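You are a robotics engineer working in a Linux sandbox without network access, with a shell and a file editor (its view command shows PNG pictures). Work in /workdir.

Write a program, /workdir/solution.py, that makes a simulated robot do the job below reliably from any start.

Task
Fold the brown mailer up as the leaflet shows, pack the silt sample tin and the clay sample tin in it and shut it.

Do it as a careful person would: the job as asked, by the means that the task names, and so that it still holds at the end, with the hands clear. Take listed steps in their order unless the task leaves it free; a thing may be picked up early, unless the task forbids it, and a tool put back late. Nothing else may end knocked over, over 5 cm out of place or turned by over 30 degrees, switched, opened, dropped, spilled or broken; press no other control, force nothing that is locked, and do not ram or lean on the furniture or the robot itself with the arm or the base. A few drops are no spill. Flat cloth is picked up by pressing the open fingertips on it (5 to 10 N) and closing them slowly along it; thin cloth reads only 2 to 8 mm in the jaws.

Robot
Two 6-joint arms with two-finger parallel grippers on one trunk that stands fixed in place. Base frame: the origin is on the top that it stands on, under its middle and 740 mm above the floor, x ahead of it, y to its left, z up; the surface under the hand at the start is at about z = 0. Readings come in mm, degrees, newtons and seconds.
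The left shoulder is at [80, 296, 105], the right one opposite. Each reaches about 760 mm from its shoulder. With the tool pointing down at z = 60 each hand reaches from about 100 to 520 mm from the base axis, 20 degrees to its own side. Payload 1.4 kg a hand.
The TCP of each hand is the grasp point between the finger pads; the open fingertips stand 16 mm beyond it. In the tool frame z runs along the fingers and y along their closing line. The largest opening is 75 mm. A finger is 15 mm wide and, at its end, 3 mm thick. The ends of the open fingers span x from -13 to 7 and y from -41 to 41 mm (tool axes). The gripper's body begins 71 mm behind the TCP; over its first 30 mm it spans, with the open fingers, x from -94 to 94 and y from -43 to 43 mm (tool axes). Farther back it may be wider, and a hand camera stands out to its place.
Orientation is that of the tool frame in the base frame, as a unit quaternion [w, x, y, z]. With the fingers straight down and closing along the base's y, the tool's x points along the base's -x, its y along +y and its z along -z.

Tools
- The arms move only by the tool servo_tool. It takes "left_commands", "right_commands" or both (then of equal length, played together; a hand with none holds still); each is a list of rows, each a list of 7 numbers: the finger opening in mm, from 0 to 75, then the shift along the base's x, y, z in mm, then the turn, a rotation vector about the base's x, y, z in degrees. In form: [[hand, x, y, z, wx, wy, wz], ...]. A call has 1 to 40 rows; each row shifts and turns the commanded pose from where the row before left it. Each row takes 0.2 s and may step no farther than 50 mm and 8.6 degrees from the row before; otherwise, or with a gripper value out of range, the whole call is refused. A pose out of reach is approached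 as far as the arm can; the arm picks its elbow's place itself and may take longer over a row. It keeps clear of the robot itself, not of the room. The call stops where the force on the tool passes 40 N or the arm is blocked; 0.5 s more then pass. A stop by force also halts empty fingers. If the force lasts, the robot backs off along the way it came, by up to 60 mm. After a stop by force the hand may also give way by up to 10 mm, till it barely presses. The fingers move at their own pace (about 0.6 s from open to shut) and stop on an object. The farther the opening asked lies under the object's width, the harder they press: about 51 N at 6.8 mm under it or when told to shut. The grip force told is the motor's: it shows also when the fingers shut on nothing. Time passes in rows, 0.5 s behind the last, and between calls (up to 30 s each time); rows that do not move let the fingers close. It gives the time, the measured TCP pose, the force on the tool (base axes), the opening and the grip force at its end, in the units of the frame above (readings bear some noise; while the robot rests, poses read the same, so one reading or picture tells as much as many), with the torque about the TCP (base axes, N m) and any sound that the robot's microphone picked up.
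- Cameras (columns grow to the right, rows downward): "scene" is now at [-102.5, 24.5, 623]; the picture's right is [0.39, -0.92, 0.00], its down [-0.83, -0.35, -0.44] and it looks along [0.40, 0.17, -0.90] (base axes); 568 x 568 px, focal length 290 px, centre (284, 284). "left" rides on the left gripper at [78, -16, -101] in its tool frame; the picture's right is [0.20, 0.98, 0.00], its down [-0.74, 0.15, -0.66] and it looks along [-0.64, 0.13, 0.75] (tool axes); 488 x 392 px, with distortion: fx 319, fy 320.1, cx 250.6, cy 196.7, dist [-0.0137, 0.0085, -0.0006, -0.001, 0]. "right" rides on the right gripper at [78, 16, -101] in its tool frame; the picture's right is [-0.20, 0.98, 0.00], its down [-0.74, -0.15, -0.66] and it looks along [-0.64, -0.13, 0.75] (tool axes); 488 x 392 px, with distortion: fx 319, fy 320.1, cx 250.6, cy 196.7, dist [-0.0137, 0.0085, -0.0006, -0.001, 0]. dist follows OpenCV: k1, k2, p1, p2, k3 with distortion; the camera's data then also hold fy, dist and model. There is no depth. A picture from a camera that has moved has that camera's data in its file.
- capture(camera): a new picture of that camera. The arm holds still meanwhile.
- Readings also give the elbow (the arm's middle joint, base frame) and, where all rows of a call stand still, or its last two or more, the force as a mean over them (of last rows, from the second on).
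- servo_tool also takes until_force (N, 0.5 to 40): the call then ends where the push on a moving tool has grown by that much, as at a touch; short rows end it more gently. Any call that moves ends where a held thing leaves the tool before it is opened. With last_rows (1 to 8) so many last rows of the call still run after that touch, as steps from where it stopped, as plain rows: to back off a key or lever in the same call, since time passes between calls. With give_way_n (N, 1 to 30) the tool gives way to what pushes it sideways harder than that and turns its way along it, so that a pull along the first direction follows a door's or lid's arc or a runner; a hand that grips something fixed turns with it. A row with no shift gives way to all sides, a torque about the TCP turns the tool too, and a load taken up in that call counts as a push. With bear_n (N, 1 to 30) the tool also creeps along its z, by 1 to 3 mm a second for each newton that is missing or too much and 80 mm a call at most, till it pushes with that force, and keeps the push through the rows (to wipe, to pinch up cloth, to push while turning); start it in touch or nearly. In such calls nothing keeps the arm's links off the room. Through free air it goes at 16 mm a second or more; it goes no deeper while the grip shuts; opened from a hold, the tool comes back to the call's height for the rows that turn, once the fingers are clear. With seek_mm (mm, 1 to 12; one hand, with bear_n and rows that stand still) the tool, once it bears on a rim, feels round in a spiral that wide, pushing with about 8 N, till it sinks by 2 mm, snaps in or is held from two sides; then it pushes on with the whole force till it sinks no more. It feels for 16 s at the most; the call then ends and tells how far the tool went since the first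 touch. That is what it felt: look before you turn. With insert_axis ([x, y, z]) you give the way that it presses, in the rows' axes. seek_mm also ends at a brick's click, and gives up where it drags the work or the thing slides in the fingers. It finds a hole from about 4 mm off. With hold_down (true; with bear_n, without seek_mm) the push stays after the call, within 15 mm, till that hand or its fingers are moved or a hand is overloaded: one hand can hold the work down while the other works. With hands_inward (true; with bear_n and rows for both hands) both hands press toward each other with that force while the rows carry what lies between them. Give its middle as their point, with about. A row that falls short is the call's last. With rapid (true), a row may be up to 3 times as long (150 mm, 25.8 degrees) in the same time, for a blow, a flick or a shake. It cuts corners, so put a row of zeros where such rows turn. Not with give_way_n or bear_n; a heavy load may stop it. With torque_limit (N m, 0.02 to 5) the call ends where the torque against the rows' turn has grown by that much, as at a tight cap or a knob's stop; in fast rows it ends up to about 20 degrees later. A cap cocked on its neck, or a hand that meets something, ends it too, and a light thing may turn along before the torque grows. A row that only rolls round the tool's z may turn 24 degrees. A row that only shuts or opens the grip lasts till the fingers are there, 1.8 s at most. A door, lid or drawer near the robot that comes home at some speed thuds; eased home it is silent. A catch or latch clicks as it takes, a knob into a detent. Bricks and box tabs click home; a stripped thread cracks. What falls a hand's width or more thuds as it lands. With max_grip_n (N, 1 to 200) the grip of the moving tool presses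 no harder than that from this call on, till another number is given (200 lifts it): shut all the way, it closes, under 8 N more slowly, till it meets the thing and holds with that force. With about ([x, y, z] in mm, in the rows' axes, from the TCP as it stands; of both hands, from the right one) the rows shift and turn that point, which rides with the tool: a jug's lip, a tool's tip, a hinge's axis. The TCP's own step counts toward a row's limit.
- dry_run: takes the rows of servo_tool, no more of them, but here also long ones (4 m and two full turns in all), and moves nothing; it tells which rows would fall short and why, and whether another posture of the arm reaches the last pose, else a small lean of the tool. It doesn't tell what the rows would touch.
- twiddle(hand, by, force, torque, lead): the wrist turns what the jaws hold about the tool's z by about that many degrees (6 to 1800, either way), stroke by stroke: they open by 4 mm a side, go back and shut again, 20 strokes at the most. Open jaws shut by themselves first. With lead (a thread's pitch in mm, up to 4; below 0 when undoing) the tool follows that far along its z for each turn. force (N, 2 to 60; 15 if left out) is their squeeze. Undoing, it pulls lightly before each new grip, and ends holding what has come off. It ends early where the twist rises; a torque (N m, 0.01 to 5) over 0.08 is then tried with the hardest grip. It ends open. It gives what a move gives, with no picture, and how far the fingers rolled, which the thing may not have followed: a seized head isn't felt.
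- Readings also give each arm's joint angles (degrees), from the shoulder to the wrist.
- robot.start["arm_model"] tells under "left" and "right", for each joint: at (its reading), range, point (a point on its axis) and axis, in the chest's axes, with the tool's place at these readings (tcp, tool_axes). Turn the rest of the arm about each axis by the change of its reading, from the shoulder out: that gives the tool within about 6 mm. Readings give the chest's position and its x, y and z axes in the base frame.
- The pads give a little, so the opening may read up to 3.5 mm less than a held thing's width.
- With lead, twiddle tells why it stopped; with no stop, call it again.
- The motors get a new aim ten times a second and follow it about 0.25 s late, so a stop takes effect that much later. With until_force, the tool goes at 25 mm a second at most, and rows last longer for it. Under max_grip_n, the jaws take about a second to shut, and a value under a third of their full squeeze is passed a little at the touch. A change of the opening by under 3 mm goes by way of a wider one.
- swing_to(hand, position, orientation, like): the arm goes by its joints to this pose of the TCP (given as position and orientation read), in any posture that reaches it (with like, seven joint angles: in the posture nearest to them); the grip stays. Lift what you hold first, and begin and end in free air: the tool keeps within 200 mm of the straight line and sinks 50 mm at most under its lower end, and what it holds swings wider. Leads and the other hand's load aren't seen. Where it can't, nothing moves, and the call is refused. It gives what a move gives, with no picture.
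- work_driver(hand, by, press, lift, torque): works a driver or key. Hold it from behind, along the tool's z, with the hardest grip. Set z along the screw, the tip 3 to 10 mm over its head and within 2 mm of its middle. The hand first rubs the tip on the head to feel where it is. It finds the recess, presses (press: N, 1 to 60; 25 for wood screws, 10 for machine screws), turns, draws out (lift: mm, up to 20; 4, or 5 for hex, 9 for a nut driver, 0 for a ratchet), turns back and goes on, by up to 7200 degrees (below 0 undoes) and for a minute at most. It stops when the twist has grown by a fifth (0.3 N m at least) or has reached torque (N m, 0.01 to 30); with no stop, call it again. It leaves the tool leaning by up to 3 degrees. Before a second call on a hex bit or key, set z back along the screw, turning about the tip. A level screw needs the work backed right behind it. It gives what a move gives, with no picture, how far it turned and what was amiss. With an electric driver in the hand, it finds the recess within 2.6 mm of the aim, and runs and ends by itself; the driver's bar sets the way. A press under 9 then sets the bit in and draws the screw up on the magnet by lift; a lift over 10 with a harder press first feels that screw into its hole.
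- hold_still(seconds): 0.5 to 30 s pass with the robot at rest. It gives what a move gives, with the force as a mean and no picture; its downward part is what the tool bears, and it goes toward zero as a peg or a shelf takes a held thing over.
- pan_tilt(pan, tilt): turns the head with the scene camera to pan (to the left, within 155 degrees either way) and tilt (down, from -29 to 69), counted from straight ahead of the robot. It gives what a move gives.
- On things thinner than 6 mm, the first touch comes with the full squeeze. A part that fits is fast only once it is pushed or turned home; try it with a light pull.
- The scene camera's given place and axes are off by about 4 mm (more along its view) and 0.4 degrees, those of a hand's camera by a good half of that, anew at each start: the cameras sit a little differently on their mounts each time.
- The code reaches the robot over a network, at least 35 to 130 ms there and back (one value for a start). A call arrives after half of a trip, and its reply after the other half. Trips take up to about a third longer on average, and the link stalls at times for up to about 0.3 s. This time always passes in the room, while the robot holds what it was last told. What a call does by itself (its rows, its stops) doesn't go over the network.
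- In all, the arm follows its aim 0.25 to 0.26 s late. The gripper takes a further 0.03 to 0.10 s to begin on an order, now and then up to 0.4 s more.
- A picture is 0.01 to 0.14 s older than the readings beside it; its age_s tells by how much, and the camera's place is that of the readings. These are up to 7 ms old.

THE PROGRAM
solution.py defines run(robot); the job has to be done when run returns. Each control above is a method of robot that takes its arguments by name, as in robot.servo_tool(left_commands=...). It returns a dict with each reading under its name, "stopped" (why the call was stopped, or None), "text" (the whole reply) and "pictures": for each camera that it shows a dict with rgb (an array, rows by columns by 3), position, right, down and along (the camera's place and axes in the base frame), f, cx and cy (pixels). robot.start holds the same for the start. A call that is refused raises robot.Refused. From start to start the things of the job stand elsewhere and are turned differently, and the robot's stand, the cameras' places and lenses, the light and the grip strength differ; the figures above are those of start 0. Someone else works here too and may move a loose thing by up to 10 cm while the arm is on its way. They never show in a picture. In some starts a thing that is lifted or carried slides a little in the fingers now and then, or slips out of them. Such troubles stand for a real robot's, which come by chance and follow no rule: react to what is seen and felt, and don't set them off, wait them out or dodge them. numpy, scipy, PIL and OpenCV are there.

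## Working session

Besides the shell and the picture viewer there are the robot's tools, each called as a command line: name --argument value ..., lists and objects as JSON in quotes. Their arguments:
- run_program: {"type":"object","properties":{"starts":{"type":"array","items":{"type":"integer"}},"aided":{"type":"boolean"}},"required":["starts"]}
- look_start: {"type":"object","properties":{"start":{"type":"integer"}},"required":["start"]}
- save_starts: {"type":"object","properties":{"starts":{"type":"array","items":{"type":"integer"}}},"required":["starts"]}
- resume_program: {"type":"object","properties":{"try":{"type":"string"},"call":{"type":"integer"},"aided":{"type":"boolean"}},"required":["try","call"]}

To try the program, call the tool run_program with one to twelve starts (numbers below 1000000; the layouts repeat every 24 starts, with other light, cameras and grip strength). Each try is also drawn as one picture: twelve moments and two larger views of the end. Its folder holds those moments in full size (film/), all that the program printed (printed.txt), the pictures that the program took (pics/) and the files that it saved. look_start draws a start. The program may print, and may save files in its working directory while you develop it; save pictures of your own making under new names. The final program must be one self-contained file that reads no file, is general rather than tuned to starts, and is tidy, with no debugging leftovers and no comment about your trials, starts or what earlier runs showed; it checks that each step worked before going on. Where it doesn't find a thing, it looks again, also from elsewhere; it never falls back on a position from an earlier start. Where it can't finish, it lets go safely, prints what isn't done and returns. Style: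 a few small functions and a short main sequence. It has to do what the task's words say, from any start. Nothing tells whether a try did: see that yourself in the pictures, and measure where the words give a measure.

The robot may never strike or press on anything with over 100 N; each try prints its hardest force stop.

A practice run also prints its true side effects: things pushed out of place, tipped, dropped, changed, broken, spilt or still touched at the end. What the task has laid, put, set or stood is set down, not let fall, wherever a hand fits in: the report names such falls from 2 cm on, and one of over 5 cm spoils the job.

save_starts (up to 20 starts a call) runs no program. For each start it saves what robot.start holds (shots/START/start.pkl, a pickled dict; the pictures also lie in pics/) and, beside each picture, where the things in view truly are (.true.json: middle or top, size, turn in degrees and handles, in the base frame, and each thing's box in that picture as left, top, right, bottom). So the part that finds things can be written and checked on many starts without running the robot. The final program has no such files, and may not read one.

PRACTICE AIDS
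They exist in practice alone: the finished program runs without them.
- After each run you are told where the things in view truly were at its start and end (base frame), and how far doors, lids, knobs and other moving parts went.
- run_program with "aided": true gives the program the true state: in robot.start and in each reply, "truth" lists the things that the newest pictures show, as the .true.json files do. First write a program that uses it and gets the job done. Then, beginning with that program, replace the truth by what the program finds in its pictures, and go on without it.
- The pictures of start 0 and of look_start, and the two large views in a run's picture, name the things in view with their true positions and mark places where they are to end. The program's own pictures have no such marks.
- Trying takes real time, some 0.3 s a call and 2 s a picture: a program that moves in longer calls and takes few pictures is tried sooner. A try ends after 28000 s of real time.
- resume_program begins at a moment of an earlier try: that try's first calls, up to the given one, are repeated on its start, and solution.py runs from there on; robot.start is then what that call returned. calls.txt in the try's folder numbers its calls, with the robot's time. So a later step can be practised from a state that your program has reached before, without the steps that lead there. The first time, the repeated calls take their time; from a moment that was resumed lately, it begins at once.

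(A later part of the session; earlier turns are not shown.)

View /tmp/a.png

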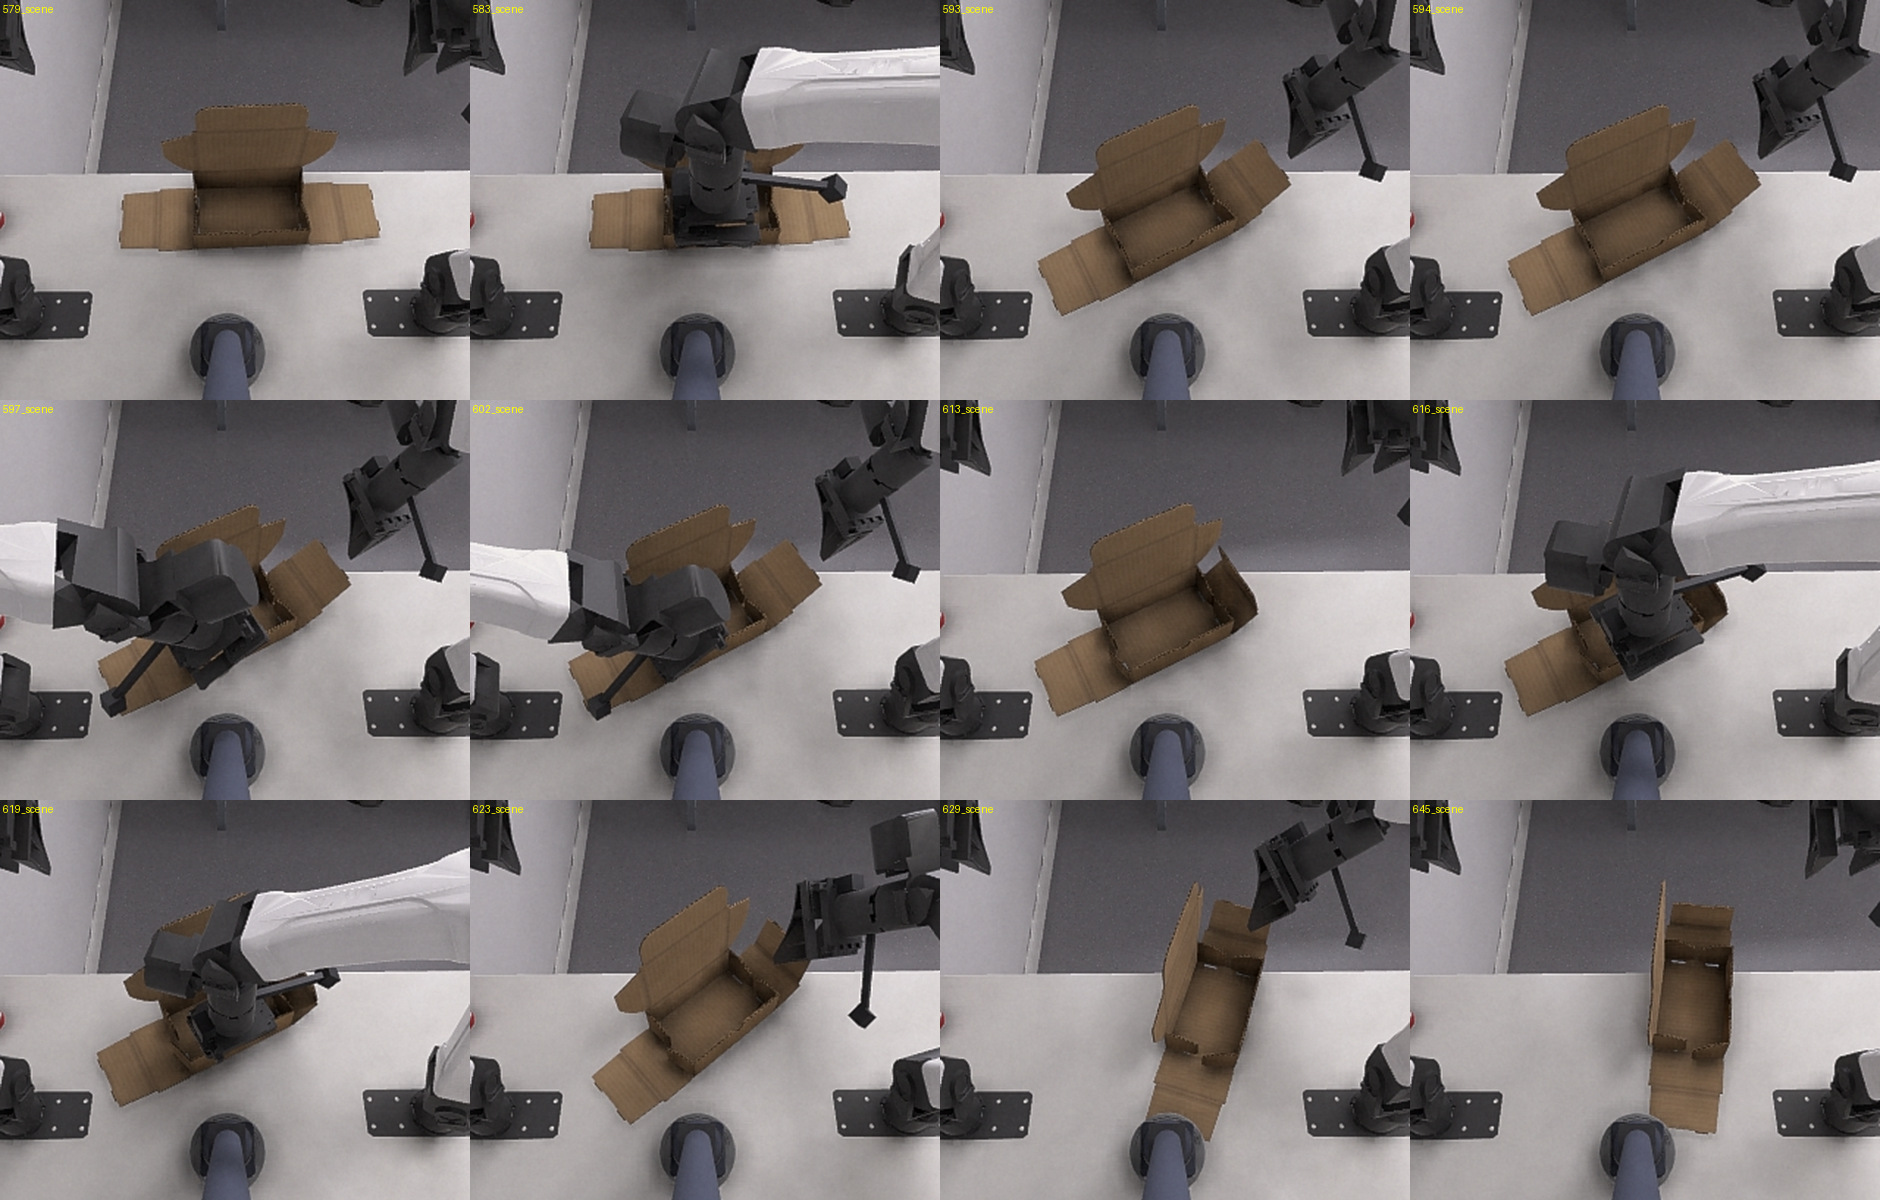

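run_program --starts '[232,238,239,240]'

```text
start 232: the program ran to its end; ended at 219 s after 112 calls; force stops 0; side effects: none; picture: runs/105_start232/film.png
truly, at the start (base frame, mm): brown mailer middle [120.0, 101.0, 2.0], turned -95.0 degrees; silt sample tin middle [156.0, 460.0, 12.0], turned -62.0 degrees; brown mailer inside top [124.0, 101.0, 3.0], turned -95.0 degrees; clay sample tin middle [58.0, -170.0, 12.0], turned 152.0 degrees; brown mailer left lid wing middle [290.0, 184.0, 2.0], turned to 0.0 degrees (shut 90.0, open 0.0); brown mailer left back ear middle [209.0, 202.0, 2.0], turned to 0.0 degrees (shut 90.0, open 0.0); brown mailer tuck flap middle [357.0, 81.0, 2.0], turned to -0.0 degrees (shut 90.0, open 0.0); mailer leaflet middle [519.0, 67.0, 133.0], turned -86.0 degrees; brown mailer lid middle [281.0, 87.0, 2.0], turned to -0.0 degrees (shut 90.0, open 0.0); brown mailer left inner wall middle [135.0, 277.0, 2.0], turned to 0.0 degrees (shut 90.0, open 0.0); brown mailer left wall top middle [132.0, 247.0, 2.0], turned to 0.0 degrees (shut 90.0, open 0.0); brown mailer left outer wall middle [130.0, 217.0, 2.0], turned to -0.0 degrees (shut 90.0, open 0.0); brown mailer back wall middle [201.0, 94.0, 2.0], turned to -0.0 degrees (shut 90.0, open 0.0); brown mailer right lid wing middle [274.0, -9.0, 2.0], turned to 0.0 degrees (shut 90.0, open 0.0); brown mailer right back ear middle [191.0, -14.0, 2.0], turned to 0.0 degrees (shut 90.0, open 0.0); brown mailer left front ear middle [49.0, 216.0, 2.0], turned to -0.0 degrees (shut 90.0, open 0.0)
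truly, at the end (base frame, mm): brown mailer middle [120.0, 101.0, 2.0], turned -95.0 degrees; brown mailer inside top [124.0, 101.0, 3.0], turned -95.0 degrees; clay sample tin middle [55.0, -169.0, 12.0], turned 148.0 degrees; brown mailer left lid wing middle [290.0, 184.0, 2.0], turned to 0.0 degrees (shut 90.0, open 0.0); brown mailer left back ear middle [209.0, 202.0, 2.0], turned to 0.0 degrees (shut 90.0, open 0.0); brown mailer lid middle [281.0, 87.0, 2.0], turned to -0.0 degrees (shut 90.0, open 0.0); brown mailer left inner wall middle [135.0, 277.0, 2.0], turned to -0.0 degrees (shut 90.0, open 0.0); brown mailer left wall top middle [132.0, 247.0, 2.0], turned to -0.0 degrees (shut 90.0, open 0.0); brown mailer tuck flap middle [357.0, 81.0, 2.0], turned to -0.0 degrees (shut 90.0, open 0.0); brown mailer left outer wall middle [130.0, 217.0, 2.0], turned to 0.0 degrees (shut 90.0, open 0.0); brown mailer back wall middle [201.0, 94.0, 2.0], turned to 0.0 degrees (shut 90.0, open 0.0); mailer leaflet middle [519.0, 67.0, 133.0], turned -86.0 degrees; brown mailer right lid wing middle [274.0, -9.0, 2.0], turned to 0.0 degrees (shut 90.0, open 0.0); brown mailer left front ear middle [49.0, 216.0, 2.0], turned to -0.0 degrees (shut 90.0, open 0.0); brown mailer right back ear middle [191.0, -14.0, 2.0], turned to 0.0 degrees (shut 90.0, open 0.0); brown mailer right inner wall middle [105.0, -76.0, 2.0], turned to 0.0 degrees (shut 90.0, open 0.0)
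truly, parts that move: brown mailer left lid wing turns from 90 (shut) to 0 (open) degrees: 0 at the start, 0 to 0 on the way, 0 at the end; brown mailer left back ear turns from 90 (shut) to 0 (open) degrees: 0 at the start, 0 to 0 on the way, 0 at the end; brown mailer tuck flap turns from 90 (shut) to 0 (open) degrees: -0 at the start, -0 to -0 on the way, -0 at the end; brown mailer lid turns from 90 (shut) to 0 (open) degrees: -0 at the start, -0 to -0 on the way, -0 at the end; brown mailer left inner wall turns from 90 (shut) to 0 (open) degrees: 0 at the start, 0 to 0 on the way, -0 at the end; brown mailer left wall top turns from 90 (shut) to 0 (open) degrees: 0 at the start, 0 to 0 on the way, -0 at the end; brown mailer left outer wall turns from 90 (shut) to 0 (open) degrees: -0 at the start, -0 to -0 on the way, 0 at the end; brown mailer back wall turns from 90 (shut) to 0 (open) degrees: -0 at the start, -0 to -0 on the way, 0 at the end
Stopped because no way is found to slide the blank into place. Not done: laying the blank ready, learning the arms there, lifting the lid, raising the front wall, raising the back wall, folding the right ears, folding the left ears, locking the right side, locking the left side, packing the tins, folding the flap and right wing, folding the left wing, shutting the lid, putting the leaflet back

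start 238: the program ran to its end; ended at 674 s after 398 calls; force stops 0; side effects: none; picture: runs/105_start238/film.png
truly, at the start (base frame, mm): brown mailer middle [232.0, -369.0, 2.0], turned -23.0 degrees; silt sample tin middle [132.0, -67.0, 12.0], turned -123.0 degrees; brown mailer inside top [234.0, -365.0, 3.0], turned -23.0 degrees; clay sample tin middle [582.0, -493.0, 12.0], turned -166.0 degrees; brown mailer front wall middle [200.0, -443.0, 2.0], turned to 0.0 degrees (shut 90.0, open 0.0); brown mailer right front ear middle [300.0, -485.0, 2.0], turned to -0.0 degrees (shut 90.0, open 0.0); brown mailer right outer wall middle [339.0, -415.0, 2.0], turned to -0.0 degrees (shut 90.0, open 0.0); brown mailer left outer wall middle [126.0, -323.0, 2.0], turned to -0.0 degrees (shut 90.0, open 0.0); brown mailer right wall top middle [367.0, -427.0, 2.0], turned to 0.0 degrees (shut 90.0, open 0.0); brown mailer left wall top middle [97.0, -310.0, 2.0], turned to 0.0 degrees (shut 90.0, open 0.0); brown mailer right inner wall middle [395.0, -439.0, 2.0], turned to 0.0 degrees (shut 90.0, open 0.0); brown mailer left inner wall middle [69.0, -298.0, 2.0], turned to 0.0 degrees (shut 90.0, open 0.0); brown mailer back wall middle [264.0, -294.0, 2.0], turned to -0.0 degrees (shut 90.0, open 0.0); brown mailer right back ear middle [363.0, -338.0, 2.0], turned to 0.0 degrees (shut 90.0, open 0.0); brown mailer left back ear middle [164.0, -252.0, 2.0], turned to 0.0 degrees (shut 90.0, open 0.0); mailer leaflet middle [487.0, -66.0, 133.0], turned -45.0 degrees
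truly, at the end (base frame, mm): brown mailer middle [96.0, -2.0, 2.0], turned -96.0 degrees; silt sample tin middle [226.0, 376.0, 12.0], turned -33.0 degrees; brown mailer inside top [100.0, -2.0, 3.0], turned -96.0 degrees; clay sample tin middle [582.0, -493.0, 12.0], turned -166.0 degrees; brown mailer right lid wing middle [248.0, -112.0, 15.0], turned to 24.8 degrees (shut 90.0, open 0.0); brown mailer left lid wing middle [266.0, 79.0, 6.0], turned to 0.2 degrees (shut 90.0, open 0.0); brown mailer left back ear middle [186.0, 99.0, 3.0], turned to 0.1 degrees (shut 90.0, open 0.0); brown mailer right back ear middle [165.0, -117.0, 3.0], turned to 0.1 degrees (shut 90.0, open 0.0); brown mailer left inner wall middle [113.0, 175.0, 2.0], turned to 0.0 degrees (shut 90.0, open 0.0); brown mailer left wall top middle [110.0, 145.0, 2.0], turned to 0.0 degrees (shut 90.0, open 0.0); brown mailer tuck flap middle [332.0, -24.0, 9.0], turned to 0.1 degrees (shut 90.0, open 0.0); brown mailer lid middle [256.0, -17.0, 6.0], turned to -1.5 degrees (shut 90.0, open 0.0); brown mailer left outer wall middle [107.0, 114.0, 2.0], turned to 0.1 degrees (shut 90.0, open 0.0); brown mailer right inner wall middle [79.0, -178.0, 2.0], turned to 0.0 degrees (shut 90.0, open 0.0); mailer leaflet middle [616.0, -224.0, 133.0], turned -48.0 degrees; brown mailer right wall top middle [82.0, -148.0, 2.0], turned to -0.0 degrees (shut 90.0, open 0.0)
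truly, parts that move: brown mailer front wall turns from 90 (shut) to 0 (open) degrees: 0 at the start, -0.2 to 0 on the way, 0 at the end; brown mailer right front ear turns from 90 (shut) to 0 (open) degrees: -0 at the start, -0 to 0.3 on the way, 0.2 at the end; brown mailer right outer wall turns from 90 (shut) to 0 (open) degrees: -0 at the start, -0 to -0 on the way, 0 at the end; brown mailer left outer wall turns from 90 (shut) to 0 (open) degrees: -0 at the start, -0 to 0.1 on the way, 0.1 at the end; brown mailer right wall top turns from 90 (shut) to 0 (open) degrees: 0 at the start, -0.1 to 0 on the way, -0 at the end; brown mailer left wall top turns from 90 (shut) to 0 (open) degrees: 0 at the start, 0 to 0 on the way, 0 at the end; brown mailer right inner wall turns from 90 (shut) to 0 (open) degrees: 0 at the start, 0 to 0.1 on the way, 0 at the end; brown mailer left inner wall turns from 90 (shut) to 0 (open) degrees: 0 at the start, 0 to 0 on the way, 0 at the end
Stopped because the back panel does not stay folded. Not done: lifting the lid, raising the front wall, raising the back wall, folding the right ears, folding the left ears, locking the right side, locking the left side, packing the tins, folding the flap and right wing, folding the left wing, shutting the lid, putting the leaflet back

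start 239: the program ran to its end; ended at 1157 s after 616 calls; force stops 0; side effects: none; picture: runs/105_start239/film.png
truly, at the start (base frame, mm): brown mailer middle [136.0, 99.0, 2.0], turned -102.0 degrees; silt sample tin middle [292.0, 365.0, 12.0], turned -5.0 degrees; brown mailer inside top [140.0, 98.0, 3.0], turned -102.0 degrees; clay sample tin middle [12.0, -140.0, 12.0], turned -93.0 degrees; brown mailer left lid wing middle [314.0, 161.0, 2.0], turned to 0.0 degrees (shut 90.0, open 0.0); brown mailer left back ear middle [236.0, 189.0, 2.0], turned to 0.0 degrees (shut 90.0, open 0.0); brown mailer left inner wall middle [172.0, 272.0, 2.0], turned to 0.0 degrees (shut 90.0, open 0.0); brown mailer left wall top middle [166.0, 242.0, 2.0], turned to 0.0 degrees (shut 90.0, open 0.0); brown mailer tuck flap middle [369.0, 50.0, 2.0], turned to -0.0 degrees (shut 90.0, open 0.0); brown mailer left outer wall middle [159.0, 212.0, 2.0], turned to -0.0 degrees (shut 90.0, open 0.0); mailer leaflet middle [517.0, 41.0, 133.0], turned -90.0 degrees; brown mailer lid middle [294.0, 66.0, 2.0], turned to -0.0 degrees (shut 90.0, open 0.0); brown mailer back wall middle [216.0, 82.0, 2.0], turned to -0.0 degrees (shut 90.0, open 0.0); brown mailer right lid wing middle [275.0, -29.0, 2.0], turned to 0.0 degrees (shut 90.0, open 0.0); brown mailer left front ear middle [79.0, 221.0, 2.0], turned to -0.0 degrees (shut 90.0, open 0.0); brown mailer right back ear middle [192.0, -24.0, 2.0], turned to 0.0 degrees (shut 90.0, open 0.0)
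truly, at the end (base frame, mm): silt sample tin middle [215.0, -68.0, 15.0], turned 2.0 degrees; brown mailer right wall top middle [213.0, -129.0, 57.0], turned to 81.8 degrees (shut 90.0, open 0.0); brown mailer right inner wall middle [214.0, -125.0, 31.0], turned to 97.4 degrees (shut 90.0, open 0.0); brown mailer lid middle [218.0, -44.0, 54.0], turned to 91.1 degrees (shut 90.0, open 0.0); brown mailer left wall top middle [223.0, 41.0, 57.0], turned to 81.7 degrees (shut 90.0, open 0.0); brown mailer left outer wall middle [223.0, 45.0, 29.0], turned to 89.5 degrees (shut 90.0, open 0.0); brown mailer left inner wall middle [223.0, 38.0, 31.0], turned to 97.5 degrees (shut 90.0, open 0.0); brown mailer front wall middle [164.0, -41.0, 29.0], turned to 89.0 degrees (shut 90.0, open 0.0); mailer leaflet middle [517.0, 41.0, 133.0], turned -90.0 degrees
truly, parts that move: brown mailer left lid wing turns from 90 (shut) to 0 (open) degrees: 0 at the start, 0 to 164.2 on the way, 97.5 at the end; brown mailer left back ear turns from 90 (shut) to 0 (open) degrees: 0 at the start, -54.3 to 158.3 on the way, 89.5 at the end; brown mailer left inner wall turns from 90 (shut) to 0 (open) degrees: 0 at the start, 0 to 109.8 on the way, 97.5 at the end; brown mailer left wall top turns from 90 (shut) to 0 (open) degrees: 0 at the start, -1 to 82 on the way, 81.7 at the end; brown mailer tuck flap turns from 90 (shut) to 0 (open) degrees: -0 at the start, -0 to 112 on the way, 88.4 at the end; brown mailer left outer wall turns from 90 (shut) to 0 (open) degrees: -0 at the start, -0.5 to 90.6 on the way, 89.5 at the end; brown mailer lid turns from 90 (shut) to 0 (open) degrees: -0 at the start, -4.9 to 91.1 on the way, 91.1 at the end; brown mailer back wall turns from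 90 (shut) to 0 (open) degrees: -0 at the start, -0 to 154.9 on the way, 91.4 at the end
The mailer is folded, packed and shut.

start 240: the program ran to its end; ended at 1196 s after 615 calls; force stops 0; side effects: none; picture: runs/105_start240/film.png
truly, at the start (base frame, mm): brown mailer middle [136.0, 154.0, 2.0], turned -89.0 degrees; silt sample tin middle [117.0, 486.0, 12.0], turned 150.0 degrees; brown mailer inside top [140.0, 154.0, 3.0], turned -89.0 degrees; clay sample tin middle [338.0, -176.0, 12.0], turned 123.0 degrees; brown mailer tuck flap middle [374.0, 158.0, 2.0], turned to -0.0 degrees (shut 90.0, open 0.0); brown mailer left lid wing middle [297.0, 253.0, 2.0], turned to 0.0 degrees (shut 90.0, open 0.0); brown mailer lid middle [298.0, 156.0, 2.0], turned to -0.0 degrees (shut 90.0, open 0.0); mailer leaflet middle [517.0, 105.0, 133.0], turned -80.0 degrees; brown mailer left back ear middle [215.0, 263.0, 2.0], turned to 0.0 degrees (shut 90.0, open 0.0); brown mailer back wall middle [218.0, 155.0, 2.0], turned to -0.0 degrees (shut 90.0, open 0.0); brown mailer right lid wing middle [300.0, 59.0, 2.0], turned to 0.0 degrees (shut 90.0, open 0.0); brown mailer right back ear middle [218.0, 46.0, 2.0], turned to 0.0 degrees (shut 90.0, open 0.0); brown mailer left outer wall middle [134.0, 270.0, 2.0], turned to -0.0 degrees (shut 90.0, open 0.0); brown mailer left wall top middle [134.0, 300.0, 2.0], turned to 0.0 degrees (shut 90.0, open 0.0); brown mailer left inner wall middle [133.0, 331.0, 2.0], turned to 0.0 degrees (shut 90.0, open 0.0); brown mailer right outer wall middle [138.0, 38.0, 2.0], turned to -0.0 degrees (shut 90.0, open 0.0)
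truly, at the end (base frame, mm): silt sample tin middle [219.0, -71.0, 15.0], turned -83.0 degrees; brown mailer right wall top middle [219.0, -128.0, 57.0], turned to 79.6 degrees (shut 90.0, open 0.0); brown mailer right outer wall middle [219.0, -131.0, 29.0], turned to 89.6 degrees (shut 90.0, open 0.0); brown mailer right inner wall middle [219.0, -124.0, 31.0], turned to 99.5 degrees (shut 90.0, open 0.0); brown mailer left wall top middle [229.0, 42.0, 57.0], turned to 80.7 degrees (shut 90.0, open 0.0); brown mailer lid middle [224.0, -43.0, 54.0], turned to 91.1 degrees (shut 90.0, open 0.0); mailer leaflet middle [517.0, 105.0, 133.0], turned -80.0 degrees; brown mailer left outer wall middle [229.0, 46.0, 29.0], turned to 89.6 degrees (shut 90.0, open 0.0); brown mailer left inner wall middle [228.0, 39.0, 31.0], turned to 98.5 degrees (shut 90.0, open 0.0); brown mailer front wall middle [169.0, -39.0, 29.0], turned to 89.0 degrees (shut 90.0, open 0.0)
truly, parts that move: brown mailer tuck flap turns from 90 (shut) to 0 (open) degrees: -0 at the start, -0 to 114.5 on the way, 88.4 at the end; brown mailer left lid wing turns from 90 (shut) to 0 (open) degrees: 0 at the start, 0 to 164.6 on the way, 97.6 at the end; brown mailer lid turns from 90 (shut) to 0 (open) degrees: -0 at the start, -4.4 to 91.2 on the way, 91.1 at the end; brown mailer left back ear turns from 90 (shut) to 0 (open) degrees: 0 at the start, -55 to 155.8 on the way, 89.5 at the end; brown mailer back wall turns from 90 (shut) to 0 (open) degrees: -0 at the start, -0 to 155.1 on the way, 91.4 at the end; brown mailer right lid wing turns from 90 (shut) to 0 (open) degrees: 0 at the start, -33.8 to 162.8 on the way, 95.6 at the end; brown mailer right back ear turns from 90 (shut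) to 0 (open) degrees: 0 at the start, -55 to 162.7 on the way, 89.7 at the end; brown mailer left outer wall turns from 90 (shut) to 0 (open) degrees: -0 at the start, -0.1 to 90.6 on the way, 89.6 at the end
The mailer is folded, packed and shut.
```

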